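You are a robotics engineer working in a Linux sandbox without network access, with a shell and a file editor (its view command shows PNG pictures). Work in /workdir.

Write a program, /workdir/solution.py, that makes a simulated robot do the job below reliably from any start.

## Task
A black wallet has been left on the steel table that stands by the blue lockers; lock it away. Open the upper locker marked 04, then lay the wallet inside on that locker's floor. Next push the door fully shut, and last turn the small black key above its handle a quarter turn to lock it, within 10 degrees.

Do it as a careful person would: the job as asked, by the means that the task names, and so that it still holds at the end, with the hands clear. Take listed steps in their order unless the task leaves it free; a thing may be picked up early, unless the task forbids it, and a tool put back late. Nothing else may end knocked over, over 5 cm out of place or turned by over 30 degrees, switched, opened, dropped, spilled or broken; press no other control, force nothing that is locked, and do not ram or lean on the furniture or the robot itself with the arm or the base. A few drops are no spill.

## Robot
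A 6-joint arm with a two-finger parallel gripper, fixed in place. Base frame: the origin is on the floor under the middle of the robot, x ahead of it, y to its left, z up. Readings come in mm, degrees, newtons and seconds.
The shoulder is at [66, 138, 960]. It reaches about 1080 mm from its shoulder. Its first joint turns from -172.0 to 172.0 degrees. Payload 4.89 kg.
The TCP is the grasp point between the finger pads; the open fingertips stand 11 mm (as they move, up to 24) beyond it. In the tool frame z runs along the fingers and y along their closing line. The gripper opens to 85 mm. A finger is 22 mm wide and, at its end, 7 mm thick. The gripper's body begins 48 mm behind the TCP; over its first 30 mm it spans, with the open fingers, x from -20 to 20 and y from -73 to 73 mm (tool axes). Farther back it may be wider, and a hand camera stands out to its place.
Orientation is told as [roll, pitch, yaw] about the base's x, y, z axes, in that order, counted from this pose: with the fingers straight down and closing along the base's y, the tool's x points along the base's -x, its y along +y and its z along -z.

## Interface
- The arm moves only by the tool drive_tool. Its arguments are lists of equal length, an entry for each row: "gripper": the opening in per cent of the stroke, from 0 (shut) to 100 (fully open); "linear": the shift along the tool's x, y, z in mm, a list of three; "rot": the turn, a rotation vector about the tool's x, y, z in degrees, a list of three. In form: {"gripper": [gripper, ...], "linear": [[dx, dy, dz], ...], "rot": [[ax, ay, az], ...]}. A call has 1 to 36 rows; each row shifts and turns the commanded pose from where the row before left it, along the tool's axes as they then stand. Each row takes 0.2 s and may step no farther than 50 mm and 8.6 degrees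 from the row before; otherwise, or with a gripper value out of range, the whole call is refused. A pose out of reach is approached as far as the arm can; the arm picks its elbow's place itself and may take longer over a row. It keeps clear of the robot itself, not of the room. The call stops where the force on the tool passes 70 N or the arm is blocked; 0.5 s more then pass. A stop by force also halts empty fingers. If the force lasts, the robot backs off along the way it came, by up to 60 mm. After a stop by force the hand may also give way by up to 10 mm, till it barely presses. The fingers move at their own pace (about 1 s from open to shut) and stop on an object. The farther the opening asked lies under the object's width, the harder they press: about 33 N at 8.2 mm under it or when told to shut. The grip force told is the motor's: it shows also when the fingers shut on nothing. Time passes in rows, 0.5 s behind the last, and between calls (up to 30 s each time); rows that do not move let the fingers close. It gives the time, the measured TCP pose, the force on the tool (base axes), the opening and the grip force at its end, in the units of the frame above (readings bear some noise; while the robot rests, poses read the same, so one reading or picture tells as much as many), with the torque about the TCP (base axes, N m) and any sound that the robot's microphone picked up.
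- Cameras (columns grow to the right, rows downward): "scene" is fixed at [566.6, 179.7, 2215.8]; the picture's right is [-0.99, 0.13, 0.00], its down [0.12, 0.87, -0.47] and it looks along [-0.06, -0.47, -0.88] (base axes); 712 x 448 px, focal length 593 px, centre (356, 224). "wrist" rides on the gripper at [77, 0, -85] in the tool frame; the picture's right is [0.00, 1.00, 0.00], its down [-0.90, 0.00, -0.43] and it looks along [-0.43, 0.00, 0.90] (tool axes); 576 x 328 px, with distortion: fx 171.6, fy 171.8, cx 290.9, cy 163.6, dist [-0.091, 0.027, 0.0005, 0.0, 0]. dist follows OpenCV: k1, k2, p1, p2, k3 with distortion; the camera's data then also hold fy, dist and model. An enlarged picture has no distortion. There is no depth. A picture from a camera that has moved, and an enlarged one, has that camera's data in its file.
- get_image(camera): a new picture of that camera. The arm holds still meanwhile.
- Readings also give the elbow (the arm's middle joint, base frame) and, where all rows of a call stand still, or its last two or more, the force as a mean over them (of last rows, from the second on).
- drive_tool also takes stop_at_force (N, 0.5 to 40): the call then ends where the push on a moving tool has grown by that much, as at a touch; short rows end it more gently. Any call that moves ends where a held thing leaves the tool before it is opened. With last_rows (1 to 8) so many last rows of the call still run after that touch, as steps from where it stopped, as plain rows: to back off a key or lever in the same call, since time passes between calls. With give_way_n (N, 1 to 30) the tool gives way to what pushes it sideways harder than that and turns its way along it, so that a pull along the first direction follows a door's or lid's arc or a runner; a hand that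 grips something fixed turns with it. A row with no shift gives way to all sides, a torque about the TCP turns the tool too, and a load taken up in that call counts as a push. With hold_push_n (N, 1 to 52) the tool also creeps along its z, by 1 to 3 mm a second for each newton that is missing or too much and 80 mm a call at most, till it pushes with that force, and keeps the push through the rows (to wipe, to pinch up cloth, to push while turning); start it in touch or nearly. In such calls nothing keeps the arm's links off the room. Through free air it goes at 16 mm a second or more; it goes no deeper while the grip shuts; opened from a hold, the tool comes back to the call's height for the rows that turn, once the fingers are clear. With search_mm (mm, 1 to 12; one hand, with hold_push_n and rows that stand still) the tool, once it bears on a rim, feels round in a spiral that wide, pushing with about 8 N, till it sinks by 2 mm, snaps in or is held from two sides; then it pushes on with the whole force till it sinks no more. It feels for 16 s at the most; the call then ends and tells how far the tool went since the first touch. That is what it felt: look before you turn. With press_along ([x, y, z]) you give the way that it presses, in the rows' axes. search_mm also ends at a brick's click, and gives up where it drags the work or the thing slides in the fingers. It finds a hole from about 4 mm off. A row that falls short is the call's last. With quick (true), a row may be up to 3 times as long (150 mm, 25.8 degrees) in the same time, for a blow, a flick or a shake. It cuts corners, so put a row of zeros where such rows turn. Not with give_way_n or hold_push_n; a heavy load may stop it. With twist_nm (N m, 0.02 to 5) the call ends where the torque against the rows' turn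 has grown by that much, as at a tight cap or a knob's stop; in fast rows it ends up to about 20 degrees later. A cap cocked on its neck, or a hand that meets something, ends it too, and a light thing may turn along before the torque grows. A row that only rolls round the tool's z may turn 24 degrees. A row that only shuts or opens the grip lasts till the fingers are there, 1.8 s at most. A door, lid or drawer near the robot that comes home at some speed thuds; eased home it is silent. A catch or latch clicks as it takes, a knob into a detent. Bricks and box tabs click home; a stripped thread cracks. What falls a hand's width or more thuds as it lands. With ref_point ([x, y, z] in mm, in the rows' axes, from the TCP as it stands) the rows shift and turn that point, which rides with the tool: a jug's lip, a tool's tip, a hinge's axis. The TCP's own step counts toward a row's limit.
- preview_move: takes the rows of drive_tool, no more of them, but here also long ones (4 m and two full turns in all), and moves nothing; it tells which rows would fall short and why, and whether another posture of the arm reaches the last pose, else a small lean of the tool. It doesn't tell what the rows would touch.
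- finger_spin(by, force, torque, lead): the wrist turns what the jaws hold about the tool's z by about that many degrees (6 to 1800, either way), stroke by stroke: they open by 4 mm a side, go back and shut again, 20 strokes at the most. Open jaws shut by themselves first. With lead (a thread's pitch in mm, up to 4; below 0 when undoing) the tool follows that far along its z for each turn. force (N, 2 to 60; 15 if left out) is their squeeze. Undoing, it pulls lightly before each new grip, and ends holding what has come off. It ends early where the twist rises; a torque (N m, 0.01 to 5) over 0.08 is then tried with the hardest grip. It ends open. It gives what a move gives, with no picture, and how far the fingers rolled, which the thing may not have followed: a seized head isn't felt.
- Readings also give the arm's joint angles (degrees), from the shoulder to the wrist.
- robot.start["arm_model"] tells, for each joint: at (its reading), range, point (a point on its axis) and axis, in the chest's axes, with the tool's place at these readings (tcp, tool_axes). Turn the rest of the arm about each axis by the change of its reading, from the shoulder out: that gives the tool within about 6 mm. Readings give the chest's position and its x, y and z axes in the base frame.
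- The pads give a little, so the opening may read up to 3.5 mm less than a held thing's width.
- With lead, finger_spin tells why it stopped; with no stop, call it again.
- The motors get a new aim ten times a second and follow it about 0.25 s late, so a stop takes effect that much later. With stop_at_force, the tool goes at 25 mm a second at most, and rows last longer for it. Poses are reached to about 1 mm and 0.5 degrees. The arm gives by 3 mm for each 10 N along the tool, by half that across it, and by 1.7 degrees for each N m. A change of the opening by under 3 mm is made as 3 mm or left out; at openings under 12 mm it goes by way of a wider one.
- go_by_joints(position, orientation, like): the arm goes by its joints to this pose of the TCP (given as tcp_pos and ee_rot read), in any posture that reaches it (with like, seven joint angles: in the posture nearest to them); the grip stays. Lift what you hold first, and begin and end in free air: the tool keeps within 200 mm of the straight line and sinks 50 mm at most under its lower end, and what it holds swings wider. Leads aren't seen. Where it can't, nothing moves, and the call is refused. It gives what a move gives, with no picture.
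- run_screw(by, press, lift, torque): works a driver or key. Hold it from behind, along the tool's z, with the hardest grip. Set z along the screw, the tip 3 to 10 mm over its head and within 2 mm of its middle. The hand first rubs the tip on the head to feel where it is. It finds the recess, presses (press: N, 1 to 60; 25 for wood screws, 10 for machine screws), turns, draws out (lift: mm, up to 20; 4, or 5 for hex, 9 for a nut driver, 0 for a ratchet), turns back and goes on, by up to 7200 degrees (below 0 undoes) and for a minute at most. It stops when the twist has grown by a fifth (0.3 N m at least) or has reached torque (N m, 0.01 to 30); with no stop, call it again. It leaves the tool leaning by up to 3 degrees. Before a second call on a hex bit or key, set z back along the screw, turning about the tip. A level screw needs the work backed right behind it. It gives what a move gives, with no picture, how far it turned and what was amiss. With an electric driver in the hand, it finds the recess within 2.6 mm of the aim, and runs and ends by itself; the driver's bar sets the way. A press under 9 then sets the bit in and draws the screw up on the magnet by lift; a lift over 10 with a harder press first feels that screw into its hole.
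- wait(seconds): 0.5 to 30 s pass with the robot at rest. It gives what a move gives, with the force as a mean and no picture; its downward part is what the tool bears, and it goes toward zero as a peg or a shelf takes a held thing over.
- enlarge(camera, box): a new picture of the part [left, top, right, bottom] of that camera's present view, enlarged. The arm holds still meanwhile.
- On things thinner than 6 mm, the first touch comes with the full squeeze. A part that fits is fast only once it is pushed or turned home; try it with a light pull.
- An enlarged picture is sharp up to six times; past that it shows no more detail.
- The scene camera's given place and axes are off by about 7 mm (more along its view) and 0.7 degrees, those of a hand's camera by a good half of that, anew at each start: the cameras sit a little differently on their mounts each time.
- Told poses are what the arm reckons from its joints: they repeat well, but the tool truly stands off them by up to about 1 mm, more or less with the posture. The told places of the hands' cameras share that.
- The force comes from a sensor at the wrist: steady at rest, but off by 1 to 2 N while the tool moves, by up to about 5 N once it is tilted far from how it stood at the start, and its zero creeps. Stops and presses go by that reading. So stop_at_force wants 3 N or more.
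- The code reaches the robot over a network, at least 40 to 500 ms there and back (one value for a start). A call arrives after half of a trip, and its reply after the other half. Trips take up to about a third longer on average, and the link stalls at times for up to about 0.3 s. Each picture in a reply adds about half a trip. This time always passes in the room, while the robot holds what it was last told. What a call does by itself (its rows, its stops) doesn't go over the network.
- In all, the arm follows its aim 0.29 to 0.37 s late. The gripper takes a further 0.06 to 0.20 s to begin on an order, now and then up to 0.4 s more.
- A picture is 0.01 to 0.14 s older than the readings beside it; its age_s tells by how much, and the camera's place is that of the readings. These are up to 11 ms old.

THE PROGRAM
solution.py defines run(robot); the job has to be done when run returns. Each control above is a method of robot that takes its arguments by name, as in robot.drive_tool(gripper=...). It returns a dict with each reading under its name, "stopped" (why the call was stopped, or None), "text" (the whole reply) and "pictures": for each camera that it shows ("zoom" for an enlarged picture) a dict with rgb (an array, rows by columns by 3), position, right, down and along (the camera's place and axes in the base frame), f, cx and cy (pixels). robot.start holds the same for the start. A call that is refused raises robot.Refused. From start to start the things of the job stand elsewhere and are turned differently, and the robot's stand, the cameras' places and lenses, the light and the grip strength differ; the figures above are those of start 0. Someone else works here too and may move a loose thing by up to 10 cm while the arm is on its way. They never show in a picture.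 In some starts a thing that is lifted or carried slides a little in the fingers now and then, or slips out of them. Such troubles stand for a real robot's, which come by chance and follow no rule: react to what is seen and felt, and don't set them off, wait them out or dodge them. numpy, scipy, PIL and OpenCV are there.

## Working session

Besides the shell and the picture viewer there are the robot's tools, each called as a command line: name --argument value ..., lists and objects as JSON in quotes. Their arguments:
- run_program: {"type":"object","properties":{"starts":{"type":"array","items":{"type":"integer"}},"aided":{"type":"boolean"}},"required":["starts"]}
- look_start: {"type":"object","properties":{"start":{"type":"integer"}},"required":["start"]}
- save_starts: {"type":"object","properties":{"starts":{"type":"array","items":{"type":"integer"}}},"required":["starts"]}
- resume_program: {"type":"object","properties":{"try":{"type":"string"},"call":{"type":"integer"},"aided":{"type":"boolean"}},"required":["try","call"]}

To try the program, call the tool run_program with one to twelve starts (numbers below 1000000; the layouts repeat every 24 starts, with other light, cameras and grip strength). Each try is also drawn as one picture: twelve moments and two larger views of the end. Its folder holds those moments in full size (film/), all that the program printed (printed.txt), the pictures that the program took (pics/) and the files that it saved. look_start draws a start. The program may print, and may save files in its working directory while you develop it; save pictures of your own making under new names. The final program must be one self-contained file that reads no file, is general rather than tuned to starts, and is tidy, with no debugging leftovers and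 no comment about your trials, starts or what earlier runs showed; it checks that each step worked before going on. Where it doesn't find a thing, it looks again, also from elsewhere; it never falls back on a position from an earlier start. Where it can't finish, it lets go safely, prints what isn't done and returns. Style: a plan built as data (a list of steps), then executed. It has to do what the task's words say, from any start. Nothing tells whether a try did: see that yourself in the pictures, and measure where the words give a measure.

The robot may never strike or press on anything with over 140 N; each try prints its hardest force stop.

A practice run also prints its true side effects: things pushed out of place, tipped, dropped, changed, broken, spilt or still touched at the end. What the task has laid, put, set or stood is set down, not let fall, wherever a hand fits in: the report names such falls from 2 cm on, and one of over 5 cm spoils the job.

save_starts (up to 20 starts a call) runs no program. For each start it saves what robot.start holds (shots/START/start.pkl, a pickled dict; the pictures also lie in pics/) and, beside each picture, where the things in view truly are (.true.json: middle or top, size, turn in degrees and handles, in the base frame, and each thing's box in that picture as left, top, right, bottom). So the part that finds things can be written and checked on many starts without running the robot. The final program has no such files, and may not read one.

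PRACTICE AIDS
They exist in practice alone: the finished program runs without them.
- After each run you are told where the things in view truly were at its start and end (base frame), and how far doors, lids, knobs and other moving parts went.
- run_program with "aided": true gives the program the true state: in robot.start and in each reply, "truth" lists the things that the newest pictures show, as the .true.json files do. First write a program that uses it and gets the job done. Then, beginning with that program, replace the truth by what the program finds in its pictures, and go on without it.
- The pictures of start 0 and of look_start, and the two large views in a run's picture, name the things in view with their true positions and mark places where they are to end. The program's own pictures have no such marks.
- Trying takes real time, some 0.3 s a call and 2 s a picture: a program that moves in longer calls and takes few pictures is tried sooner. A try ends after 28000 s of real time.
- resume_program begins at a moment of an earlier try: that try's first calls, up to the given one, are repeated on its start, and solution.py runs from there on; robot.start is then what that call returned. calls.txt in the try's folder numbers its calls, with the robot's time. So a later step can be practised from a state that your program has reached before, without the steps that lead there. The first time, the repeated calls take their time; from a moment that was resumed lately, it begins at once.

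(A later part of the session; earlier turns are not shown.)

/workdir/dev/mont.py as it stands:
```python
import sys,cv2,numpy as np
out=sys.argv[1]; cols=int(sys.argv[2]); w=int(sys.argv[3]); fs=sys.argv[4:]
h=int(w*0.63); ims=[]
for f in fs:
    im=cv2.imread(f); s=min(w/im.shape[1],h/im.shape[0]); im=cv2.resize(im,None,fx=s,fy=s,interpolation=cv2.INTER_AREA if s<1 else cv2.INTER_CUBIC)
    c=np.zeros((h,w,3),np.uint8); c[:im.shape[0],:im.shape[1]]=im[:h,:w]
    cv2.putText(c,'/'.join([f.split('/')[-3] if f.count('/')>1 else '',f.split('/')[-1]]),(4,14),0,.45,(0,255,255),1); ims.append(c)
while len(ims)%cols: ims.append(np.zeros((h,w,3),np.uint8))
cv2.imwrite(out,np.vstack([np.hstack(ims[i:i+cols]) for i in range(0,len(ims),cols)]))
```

View /workdir/runs/022_start168/film.png

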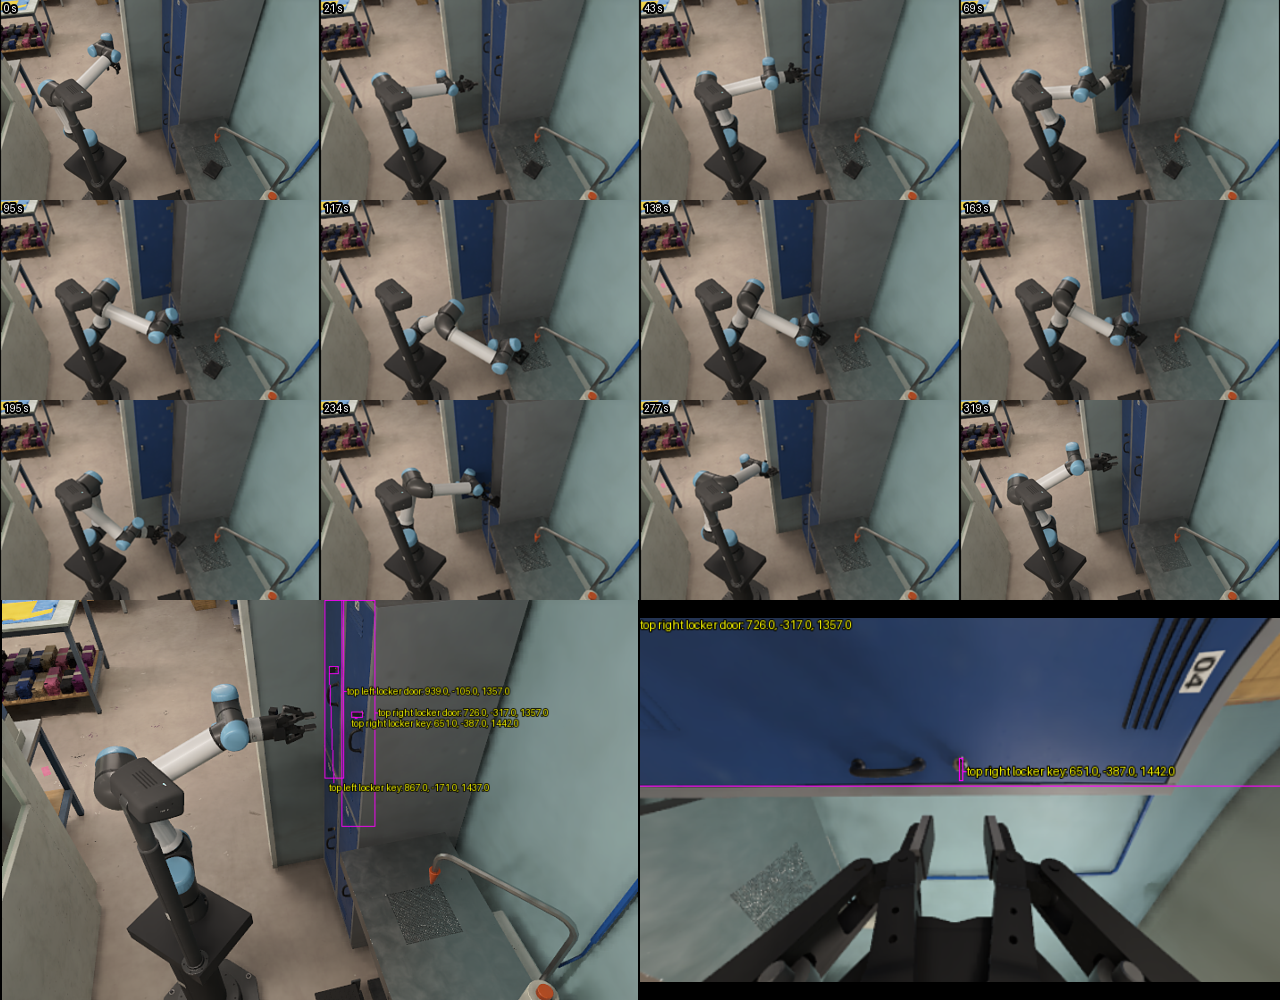

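```bash
cd /workdir; fs=""; for d in runs/022_start1*; do fs="$fs $(ls $d/pics/*_wrist.png | tail -2 | head -1)"; done; python3 dev/mont.py /tmp/in022.png 4 330 $fs
```

```text
(no output)
```

View /tmp/in022.png

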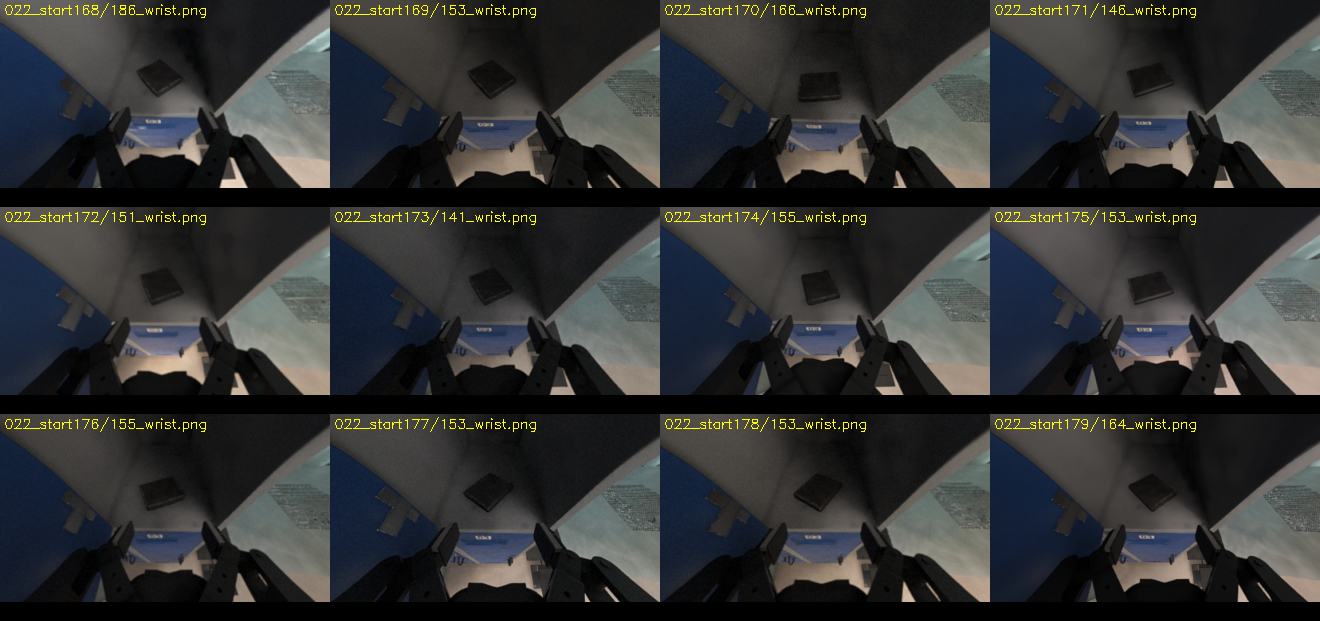

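run_program --starts '[240012,360013,480014,600015,720016,840017,960018,120019,24020,48021,72022,96023]'

```text
start 240012: the program ran to its end; ended at 321 s after 151 calls; force stops 0; side effects: none; picture: runs/023_start240012/film.png
truly, at the start (base frame, mm): top right locker door middle [688.0, 239.0, 1357.0], turned to 0.0 degrees (shut 0.0, open 105.0); wallet middle [775.0, -258.0, 889.0], turned -147.0 degrees; top right locker key middle [684.0, 142.0, 1437.0], turned to 0.0 degrees (shut 90.0, open 0.0); top left locker key middle [684.0, 442.0, 1437.0], turned to 0.0 degrees (shut 90.0, open 0.0)
truly, at the end (base frame, mm): top right locker door middle [688.0, 239.0, 1357.0], turned to 0.0 degrees (shut 0.0, open 105.0); top right locker key middle [684.0, 136.0, 1442.0], turned to 90.0 degrees (shut 90.0, open 0.0); top left locker key middle [684.0, 442.0, 1437.0], turned to 0.0 degrees (shut 90.0, open 0.0); top left locker door middle [688.0, 539.0, 1357.0], turned to 0.0 degrees (shut 0.0, open 105.0)
truly, parts that move: top right locker door turns from 0 (shut) to 105 (open) degrees: 0 at the start, 0 to 86.5 on the way, 0 at the end; top right locker key turns from 90 (shut) to 0 (open) degrees: 0 at the start, 0 to 90 on the way, 90 at the end; top left locker key turns from 90 (shut) to 0 (open) degrees: 0 at the start, 0 to 0 on the way, 0 at the end; top left locker door turns from 0 (shut) to 105 (open) degrees: 0 at the start, 0 to 0 on the way, 0 at the end; spotting table spray button slides from 0 (shut) to 4 (open) mm: -0 at the start, -0 to -0 on the way, -0 at the end; bottom right locker key turns from 90 (shut) to 0 (open) degrees: 0 at the start, 0 to 0 on the way, 0 at the end
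Done: the wallet is locked in locker 04.

start 360013: the program ran to its end; ended at 317 s after 147 calls; force stops 0; side effects: none; picture: runs/023_start360013/film.png
truly, at the start (base frame, mm): top right locker door middle [620.0, -352.0, 1357.0], turned to 0.0 degrees (shut 0.0, open 105.0); wallet middle [429.0, -718.0, 889.0], turned -37.0 degrees; top right locker key middle [549.0, -419.0, 1437.0], turned to 0.0 degrees (shut 90.0, open 0.0); top left locker door middle [832.0, -140.0, 1357.0], turned to 0.0 degrees (shut 0.0, open 105.0); top left locker key middle [761.0, -206.0, 1437.0], turned to 0.0 degrees (shut 90.0, open 0.0)
truly, at the end (base frame, mm): top right locker door middle [620.0, -352.0, 1357.0], turned to 0.0 degrees (shut 0.0, open 105.0); top right locker key middle [545.0, -423.0, 1442.0], turned to 90.0 degrees (shut 90.0, open 0.0); top left locker key middle [761.0, -206.0, 1437.0], turned to 0.0 degrees (shut 90.0, open 0.0); top left locker door middle [832.0, -140.0, 1357.0], turned to 0.0 degrees (shut 0.0, open 105.0)
truly, parts that move: top right locker door turns from 0 (shut) to 105 (open) degrees: 0 at the start, 0 to 86.8 on the way, 0 at the end; top right locker key turns from 90 (shut) to 0 (open) degrees: 0 at the start, 0 to 90 on the way, 90 at the end; top left locker door turns from 0 (shut) to 105 (open) degrees: 0 at the start, 0 to 0 on the way, 0 at the end; top left locker key turns from 90 (shut) to 0 (open) degrees: 0 at the start, 0 to 0 on the way, 0 at the end; bottom right locker key turns from 90 (shut) to 0 (open) degrees: 0 at the start, 0 to 0 on the way, 0 at the end
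Done: the wallet is locked in locker 04.

start 480014: the program ran to its end; ended at 305 s after 147 calls; force stops 0; side effects: none; picture: runs/023_start480014/film.png
truly, at the start (base frame, mm): top right locker door middle [620.0, -352.0, 1357.0], turned to 0.0 degrees (shut 0.0, open 105.0); wallet middle [272.0, -698.0, 889.0], turned -106.0 degrees; top right locker key middle [549.0, -419.0, 1437.0], turned to 0.0 degrees (shut 90.0, open 0.0); top left locker door middle [832.0, -140.0, 1357.0], turned to 0.0 degrees (shut 0.0, open 105.0); top left locker key middle [761.0, -206.0, 1437.0], turned to 0.0 degrees (shut 90.0, open 0.0)
truly, at the end (base frame, mm): top right locker door middle [620.0, -352.0, 1357.0], turned to 0.0 degrees (shut 0.0, open 105.0); top right locker key middle [545.0, -423.0, 1442.0], turned to 90.0 degrees (shut 90.0, open 0.0); top left locker key middle [761.0, -206.0, 1437.0], turned to 0.0 degrees (shut 90.0, open 0.0); top left locker door middle [832.0, -140.0, 1357.0], turned to 0.0 degrees (shut 0.0, open 105.0)
truly, parts that move: top right locker door turns from 0 (shut) to 105 (open) degrees: 0 at the start, 0 to 86.9 on the way, 0 at the end; top right locker key turns from 90 (shut) to 0 (open) degrees: 0 at the start, 0 to 90 on the way, 90 at the end; top left locker door turns from 0 (shut) to 105 (open) degrees: 0 at the start, 0 to 0 on the way, 0 at the end; top left locker key turns from 90 (shut) to 0 (open) degrees: 0 at the start, 0 to 0 on the way, 0 at the end; spotting table spray button slides from 0 (shut) to 4 (open) mm: -0 at the start, -0 to -0 on the way, -0 at the end; bottom right locker key turns from 90 (shut) to 0 (open) degrees: 0 at the start, 0 to 0 on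 the way, 0 at the end
Done: the wallet is locked in locker 04.

start 600015: the program ran to its end; ended at 295 s after 146 calls; force stops 0; side effects: none; picture: runs/023_start600015/film.png
truly, at the start (base frame, mm): top right locker door middle [656.0, -317.0, 1357.0], turned to 0.0 degrees (shut 0.0, open 105.0); wallet middle [336.0, -681.0, 889.0], turned 132.0 degrees; top right locker key middle [584.0, -383.0, 1437.0], turned to 0.0 degrees (shut 90.0, open 0.0); top left locker door middle [868.0, -105.0, 1357.0], turned to 0.0 degrees (shut 0.0, open 105.0); top left locker key middle [796.0, -171.0, 1437.0], turned to 0.0 degrees (shut 90.0, open 0.0)
truly, at the end (base frame, mm): top right locker door middle [656.0, -317.0, 1357.0], turned to 0.0 degrees (shut 0.0, open 105.0); top right locker key middle [580.0, -387.0, 1442.0], turned to 90.0 degrees (shut 90.0, open 0.0); top left locker key middle [796.0, -171.0, 1437.0], turned to 0.0 degrees (shut 90.0, open 0.0); top left locker door middle [868.0, -105.0, 1357.0], turned to 0.0 degrees (shut 0.0, open 105.0)
truly, parts that move: top right locker door turns from 0 (shut) to 105 (open) degrees: 0 at the start, 0 to 86.7 on the way, 0 at the end; top right locker key turns from 90 (shut) to 0 (open) degrees: 0 at the start, 0 to 90 on the way, 90 at the end; top left locker door turns from 0 (shut) to 105 (open) degrees: 0 at the start, 0 to 0 on the way, 0 at the end; top left locker key turns from 90 (shut) to 0 (open) degrees: 0 at the start, 0 to 0 on the way, 0 at the end; spotting table spray button slides from 0 (shut) to 4 (open) mm: -0 at the start, -0 to -0 on the way, -0 at the end; bottom right locker key turns from 90 (shut) to 0 (open) degrees: 0 at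 the start, 0 to 0 on the way, 0 at the end
Done: the wallet is locked in locker 04.

start 720016: the program ran to its end; ended at 301 s after 137 calls; force stops 0; side effects: none; picture: runs/023_start720016/film.png
truly, at the start (base frame, mm): top right locker door middle [656.0, -388.0, 1357.0], turned to 0.0 degrees (shut 0.0, open 105.0); wallet middle [349.0, -694.0, 889.0], turned 113.0 degrees; top right locker key middle [584.0, -454.0, 1437.0], turned to 0.0 degrees (shut 90.0, open 0.0)
truly, at the end (base frame, mm): top right locker door middle [656.0, -388.0, 1357.0], turned to 0.0 degrees (shut 0.0, open 105.0); top right locker key middle [580.0, -458.0, 1442.0], turned to 90.0 degrees (shut 90.0, open 0.0); top left locker key middle [796.0, -242.0, 1437.0], turned to 0.0 degrees (shut 90.0, open 0.0); top left locker door middle [868.0, -176.0, 1357.0], turned to 0.0 degrees (shut 0.0, open 105.0)
truly, parts that move: top right locker door turns from 0 (shut) to 105 (open) degrees: 0 at the start, 0 to 86.4 on the way, 0 at the end; top right locker key turns from 90 (shut) to 0 (open) degrees: 0 at the start, 0 to 90 on the way, 90 at the end; top left locker key turns from 90 (shut) to 0 (open) degrees: 0 at the start, 0 to 0 on the way, 0 at the end; top left locker door turns from 0 (shut) to 105 (open) degrees: 0 at the start, 0 to 0 on the way, 0 at the end; spotting table spray button slides from 0 (shut) to 4 (open) mm: -0 at the start, -0 to -0 on the way, -0 at the end; bottom right locker key turns from 90 (shut) to 0 (open) degrees: 0 at the start, 0 to 0 on the way, 0 at the end
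Done: the wallet is locked in locker 04.

start 840017: the program ran to its end; ended at 295 s after 146 calls; force stops 0; side effects: none; picture: runs/023_start840017/film.png
truly, at the start (base frame, mm): top right locker door middle [585.0, -388.0, 1357.0], turned to 0.0 degrees (shut 0.0, open 105.0); wallet middle [377.0, -793.0, 889.0], turned 127.0 degrees; top right locker key middle [513.0, -454.0, 1437.0], turned to 0.0 degrees (shut 90.0, open 0.0); top left locker door middle [797.0, -176.0, 1357.0], turned to 0.0 degrees (shut 0.0, open 105.0); top left locker key middle [725.0, -242.0, 1437.0], turned to 0.0 degrees (shut 90.0, open 0.0)
truly, at the end (base frame, mm): top right locker door middle [585.0, -388.0, 1357.0], turned to 0.0 degrees (shut 0.0, open 105.0); top right locker key middle [509.0, -458.0, 1442.0], turned to 90.0 degrees (shut 90.0, open 0.0); top left locker key middle [725.0, -242.0, 1437.0], turned to 0.0 degrees (shut 90.0, open 0.0); top left locker door middle [797.0, -176.0, 1357.0], turned to 0.0 degrees (shut 0.0, open 105.0)
truly, parts that move: top right locker door turns from 0 (shut) to 105 (open) degrees: 0 at the start, 0 to 86.4 on the way, 0 at the end; top right locker key turns from 90 (shut) to 0 (open) degrees: 0 at the start, 0 to 90 on the way, 90 at the end; top left locker door turns from 0 (shut) to 105 (open) degrees: 0 at the start, 0 to 0 on the way, 0 at the end; top left locker key turns from 90 (shut) to 0 (open) degrees: 0 at the start, 0 to 0 on the way, 0 at the end; spotting table spray button slides from 0 (shut) to 4 (open) mm: -0 at the start, -0 to -0 on the way, -0 at the end; bottom right locker key turns from 90 (shut) to 0 (open) degrees: 0 at the start, 0 to 0 on the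 way, 0 at the end
Done: the wallet is locked in locker 04.

start 960018: the program ran to its end; ended at 330 s after 157 calls; force stops 0; side effects: none; picture: runs/023_start960018/film.png
truly, at the start (base frame, mm): top right locker door middle [656.0, -317.0, 1357.0], turned to 0.0 degrees (shut 0.0, open 105.0); wallet middle [256.0, -762.0, 889.0], turned -81.0 degrees; top right locker key middle [584.0, -383.0, 1437.0], turned to 0.0 degrees (shut 90.0, open 0.0); top left locker door middle [868.0, -105.0, 1357.0], turned to 0.0 degrees (shut 0.0, open 105.0); top left locker key middle [796.0, -171.0, 1437.0], turned to 0.0 degrees (shut 90.0, open 0.0)
truly, at the end (base frame, mm): top right locker door middle [656.0, -317.0, 1357.0], turned to 0.0 degrees (shut 0.0, open 105.0); top right locker key middle [580.0, -387.0, 1442.0], turned to 90.0 degrees (shut 90.0, open 0.0); top left locker key middle [796.0, -171.0, 1437.0], turned to 0.0 degrees (shut 90.0, open 0.0); top left locker door middle [868.0, -105.0, 1357.0], turned to 0.0 degrees (shut 0.0, open 105.0)
truly, parts that move: top right locker door turns from 0 (shut) to 105 (open) degrees: 0 at the start, 0 to 87 on the way, 0 at the end; top right locker key turns from 90 (shut) to 0 (open) degrees: 0 at the start, 0 to 90 on the way, 90 at the end; top left locker door turns from 0 (shut) to 105 (open) degrees: 0 at the start, 0 to 0 on the way, 0 at the end; top left locker key turns from 90 (shut) to 0 (open) degrees: 0 at the start, 0 to 0 on the way, 0 at the end; spotting table spray button slides from 0 (shut) to 4 (open) mm: -0 at the start, -0 to -0 on the way, -0 at the end; bottom right locker key turns from 90 (shut) to 0 (open) degrees: 0 at the start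, 0 to 0 on the way, 0 at the end
Done: the wallet is locked in locker 04.

start 120019: the program ran to its end; ended at 371 s after 156 calls; force stops 0; side effects: none; picture: runs/023_start120019/film.png
truly, at the start (base frame, mm): top right locker door middle [620.0, -352.0, 1357.0], turned to 0.0 degrees (shut 0.0, open 105.0); wallet middle [290.0, -873.0, 889.0], turned 39.0 degrees; top right locker key middle [549.0, -419.0, 1437.0], turned to 0.0 degrees (shut 90.0, open 0.0); top left locker door middle [832.0, -140.0, 1357.0], turned to 0.0 degrees (shut 0.0, open 105.0); top left locker key middle [761.0, -206.0, 1437.0], turned to 0.0 degrees (shut 90.0, open 0.0)
truly, at the end (base frame, mm): top right locker door middle [620.0, -352.0, 1357.0], turned to 0.0 degrees (shut 0.0, open 105.0); top right locker key middle [545.0, -423.0, 1442.0], turned to 90.0 degrees (shut 90.0, open 0.0); top left locker key middle [761.0, -206.0, 1437.0], turned to 0.0 degrees (shut 90.0, open 0.0); top left locker door middle [832.0, -140.0, 1357.0], turned to 0.0 degrees (shut 0.0, open 105.0)
truly, parts that move: top right locker door turns from 0 (shut) to 105 (open) degrees: 0 at the start, 0 to 86.6 on the way, 0 at the end; top right locker key turns from 90 (shut) to 0 (open) degrees: 0 at the start, 0 to 90 on the way, 90 at the end; top left locker door turns from 0 (shut) to 105 (open) degrees: 0 at the start, 0 to 0 on the way, 0 at the end; top left locker key turns from 90 (shut) to 0 (open) degrees: 0 at the start, 0 to 0 on the way, 0 at the end; spotting table spray button slides from 0 (shut) to 4 (open) mm: -0 at the start, -0 to -0 on the way, -0 at the end; bottom right locker key turns from 90 (shut) to 0 (open) degrees: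 0 at the start, 0 to 0 on the way, 0 at the end
Done: the wallet is locked in locker 04.

start 24020: the program ran to its end; ended at 322 s after 166 calls; force stops 0; side effects: none; picture: runs/023_start24020/film.png
truly, at the start (base frame, mm): top right locker door middle [726.0, -176.0, 1357.0], turned to 0.0 degrees (shut 0.0, open 105.0); wallet middle [542.0, -651.0, 889.0], turned 20.0 degrees; top right locker key middle [655.0, -242.0, 1437.0], turned to 0.0 degrees (shut 90.0, open 0.0)
truly, at the end (base frame, mm): top right locker door middle [726.0, -176.0, 1357.0], turned to 0.0 degrees (shut 0.0, open 105.0); top right locker key middle [651.0, -246.0, 1442.0], turned to 90.0 degrees (shut 90.0, open 0.0); top left locker key middle [867.0, -30.0, 1437.0], turned to 0.0 degrees (shut 90.0, open 0.0); top left locker door middle [939.0, 37.0, 1357.0], turned to 0.0 degrees (shut 0.0, open 105.0)
truly, parts that move: top right locker door turns from 0 (shut) to 105 (open) degrees: 0 at the start, 0 to 86.4 on the way, 0 at the end; top right locker key turns from 90 (shut) to 0 (open) degrees: 0 at the start, 0 to 90 on the way, 90 at the end; top left locker key turns from 90 (shut) to 0 (open) degrees: 0 at the start, 0 to 0 on the way, 0 at the end; top left locker door turns from 0 (shut) to 105 (open) degrees: 0 at the start, 0 to 0 on the way, 0 at the end; spotting table spray button slides from 0 (shut) to 4 (open) mm: -0 at the start, -0 to -0 on the way, -0 at the end; bottom right locker key turns from 90 (shut) to 0 (open) degrees: 0 at the start, 0 to 0 on the way, 0 at the end
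Done: the wallet is locked in locker 04.

start 48021: the program ran to its end; ended at 335 s after 156 calls; force stops 0; side effects: none; picture: runs/023_start48021/film.png
truly, at the start (base frame, mm): top right locker door middle [691.0, -282.0, 1357.0], turned to 0.0 degrees (shut 0.0, open 105.0); wallet middle [396.0, -742.0, 889.0], turned -62.0 degrees; top right locker key middle [619.0, -348.0, 1437.0], turned to 0.0 degrees (shut 90.0, open 0.0)
truly, at the end (base frame, mm): top right locker door middle [691.0, -282.0, 1357.0], turned to 0.0 degrees (shut 0.0, open 105.0); top right locker key middle [615.0, -352.0, 1442.0], turned to 90.0 degrees (shut 90.0, open 0.0); top left locker key middle [832.0, -136.0, 1437.0], turned to 0.0 degrees (shut 90.0, open 0.0); top left locker door middle [903.0, -70.0, 1357.0], turned to 0.0 degrees (shut 0.0, open 105.0)
truly, parts that move: top right locker door turns from 0 (shut) to 105 (open) degrees: 0 at the start, 0 to 87 on the way, 0 at the end; top right locker key turns from 90 (shut) to 0 (open) degrees: 0 at the start, 0 to 90 on the way, 90 at the end; top left locker key turns from 90 (shut) to 0 (open) degrees: 0 at the start, 0 to 0 on the way, 0 at the end; top left locker door turns from 0 (shut) to 105 (open) degrees: 0 at the start, 0 to 0 on the way, 0 at the end; spotting table spray button slides from 0 (shut) to 4 (open) mm: -0 at the start, -0 to -0 on the way, -0 at the end; bottom right locker key turns from 90 (shut) to 0 (open) degrees: 0 at the start, 0 to 0 on the way, 0 at the end
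Done: the wallet is locked in locker 04.

start 72022: the program ran to its end; ended at 360 s after 160 calls; force stops 0; side effects: none; picture: runs/023_start72022/film.png
truly, at the start (base frame, mm): top right locker door middle [691.0, -282.0, 1357.0], turned to 0.0 degrees (shut 0.0, open 105.0); wallet middle [339.0, -750.0, 889.0], turned -99.0 degrees; top right locker key middle [619.0, -348.0, 1437.0], turned to 0.0 degrees (shut 90.0, open 0.0)
truly, at the end (base frame, mm): top right locker door middle [691.0, -282.0, 1357.0], turned to 0.0 degrees (shut 0.0, open 105.0); top right locker key middle [615.0, -352.0, 1442.0], turned to 90.0 degrees (shut 90.0, open 0.0); top left locker key middle [832.0, -136.0, 1437.0], turned to 0.0 degrees (shut 90.0, open 0.0); top left locker door middle [903.0, -70.0, 1357.0], turned to 0.0 degrees (shut 0.0, open 105.0)
truly, parts that move: top right locker door turns from 0 (shut) to 105 (open) degrees: 0 at the start, 0 to 86.6 on the way, 0 at the end; top right locker key turns from 90 (shut) to 0 (open) degrees: 0 at the start, 0 to 90 on the way, 90 at the end; top left locker key turns from 90 (shut) to 0 (open) degrees: 0 at the start, 0 to 0 on the way, 0 at the end; top left locker door turns from 0 (shut) to 105 (open) degrees: 0 at the start, 0 to 0 on the way, 0 at the end; spotting table spray button slides from 0 (shut) to 4 (open) mm: -0 at the start, -0 to -0 on the way, -0 at the end; bottom right locker key turns from 90 (shut) to 0 (open) degrees: 0 at the start, 0 to 0 on the way, 0 at the end
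Done: the wallet is locked in locker 04.

start 96023: the program ran to its end; ended at 328 s after 156 calls; force stops 0; side effects: none; picture: runs/023_start96023/film.png
truly, at the start (base frame, mm): top right locker door middle [656.0, -317.0, 1357.0], turned to 0.0 degrees (shut 0.0, open 105.0); wallet middle [363.0, -651.0, 889.0], turned -178.0 degrees; top right locker key middle [584.0, -383.0, 1437.0], turned to 0.0 degrees (shut 90.0, open 0.0); top left locker door middle [868.0, -105.0, 1357.0], turned to 0.0 degrees (shut 0.0, open 105.0)
truly, at the end (base frame, mm): top right locker door middle [656.0, -317.0, 1357.0], turned to 0.0 degrees (shut 0.0, open 105.0); top right locker key middle [580.0, -387.0, 1442.0], turned to 90.0 degrees (shut 90.0, open 0.0); top left locker key middle [796.0, -171.0, 1437.0], turned to 0.0 degrees (shut 90.0, open 0.0); top left locker door middle [868.0, -105.0, 1357.0], turned to 0.0 degrees (shut 0.0, open 105.0)
truly, parts that move: top right locker door turns from 0 (shut) to 105 (open) degrees: 0 at the start, 0 to 86.8 on the way, 0 at the end; top right locker key turns from 90 (shut) to 0 (open) degrees: 0 at the start, 0 to 90 on the way, 90 at the end; top left locker door turns from 0 (shut) to 105 (open) degrees: 0 at the start, 0 to 0 on the way, 0 at the end; top left locker key turns from 90 (shut) to 0 (open) degrees: 0 at the start, 0 to 0 on the way, 0 at the end; spotting table spray button slides from 0 (shut) to 4 (open) mm: -0 at the start, -0 to -0 on the way, -0 at the end; bottom right locker key turns from 90 (shut) to 0 (open) degrees: 0 at the start, 0 to 0 on the way, 0 at the end
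Done: the wallet is locked in locker 04.
```

```bash
cd /workdir; cat runs/023_start*/printed.txt | sort | uniq -c; fs=""; for d in runs/023_start*; do fs="$fs $(ls $d/pics/*_wrist.png | tail -2 | head -1)"; done; python3 dev/mont.py /tmp/in023.png 4 330 $fs; cp solution.py dev/final_v1.py; cmp solution.py runs/023_start96023/solution.py && echo same
```

```text
     12 Done: the wallet is locked in locker 04.
same
```

View /tmp/in023.png

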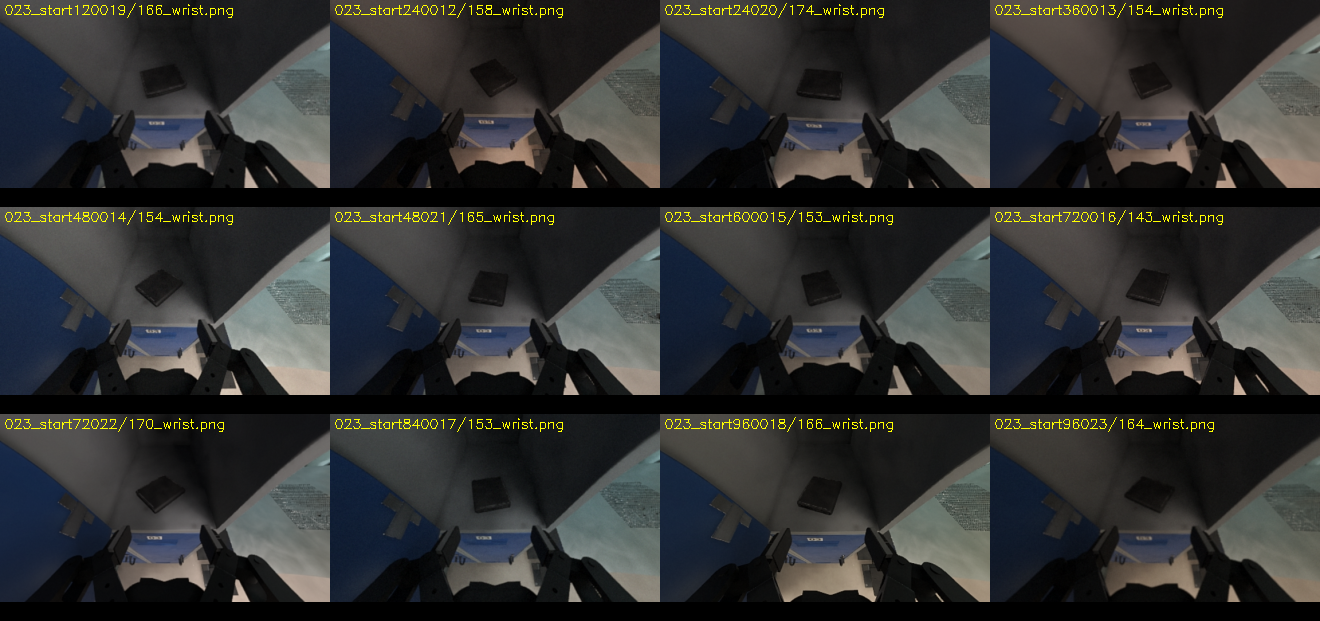

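```bash
cd /workdir; fs=""; for d in runs/023_start*; do fs="$fs $(ls $d/pics/*_wrist.png | tail -1)"; done; python3 dev/mont.py /tmp/end023.png 4 380 $fs; grep -n '#' solution.py | sed 's/.*# /# /' | grep -v -- '-----' | tr '\n' ' '; echo; grep -n 'import\|print(' solution.py
```

```text
# The hand. # shut fingertips beyond the TCP # half the shut fingertips, along tool x and y # of its camera: shift and turn # The furniture and the wallet. # y and z of the blue; 04 comes first # left pair of lockers # right side wall # locker under 04 # neighbour's handle and key # side wall of the room # back wall # cabinet across the aisle # spray nozzle # its pipe # bottle # spray button # handle and key # lock # base frame # stay off the stretched elbow # the robot's own keep-outs # off the straight wrist # the door's angles # the hand's roll on the turned key # as last seen, in the locker frame # or "hand", or "locker" # how far the hand's poses stray from the liked ones # After a failure the plan is taken up again that many steps back. 
10:import copy
11:from collections import Counter, namedtuple
13:import cv2
14:import numpy as np
15:from scipy import ndimage, optimize
16:from scipy.spatial.transform import Rotation
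1242:        print(f"Trouble with '{step.name}': {trouble}.")
1247:            print("Not done: " + "; ".join(left.name for left in PLAN[index:]) + ".")
1250:    print("Done: the wallet is locked in locker 04.")
```

View /tmp/end023.png

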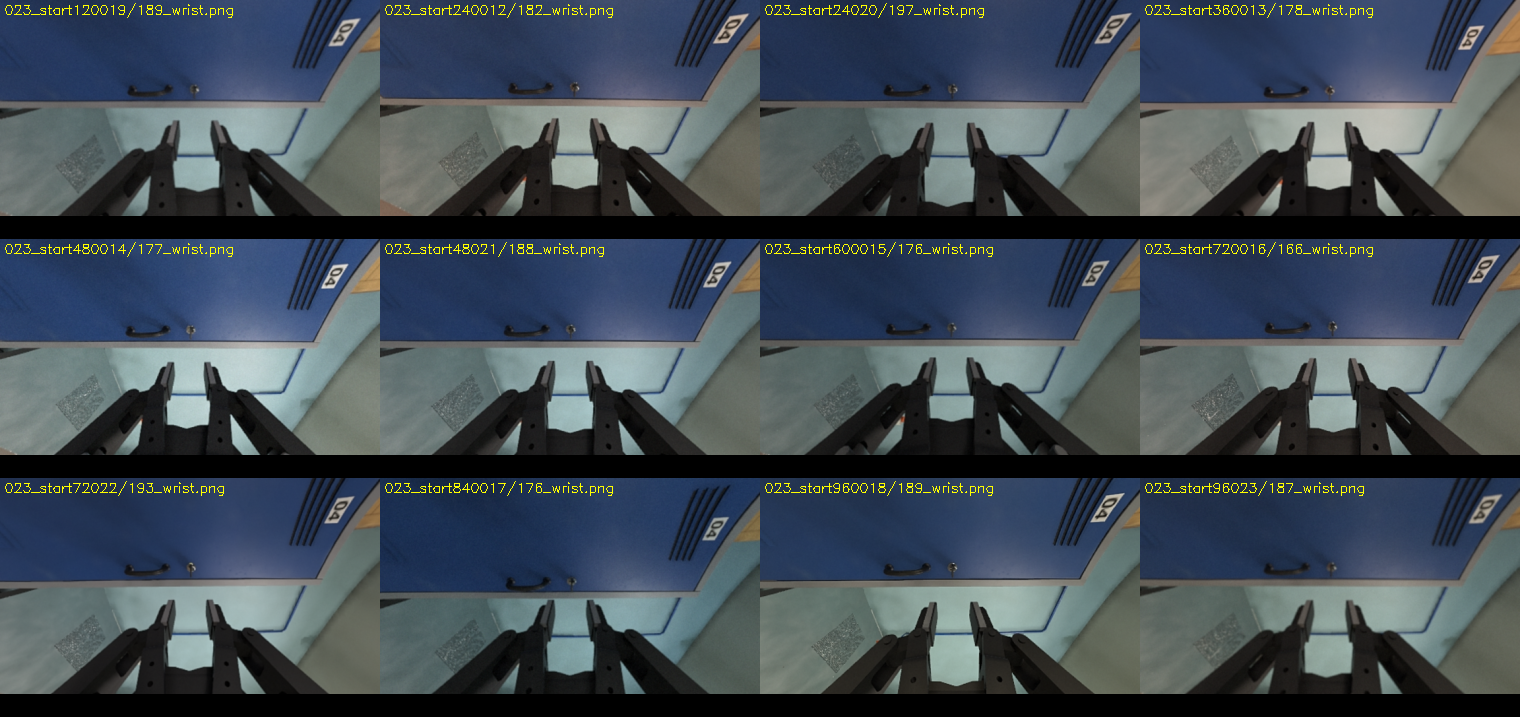

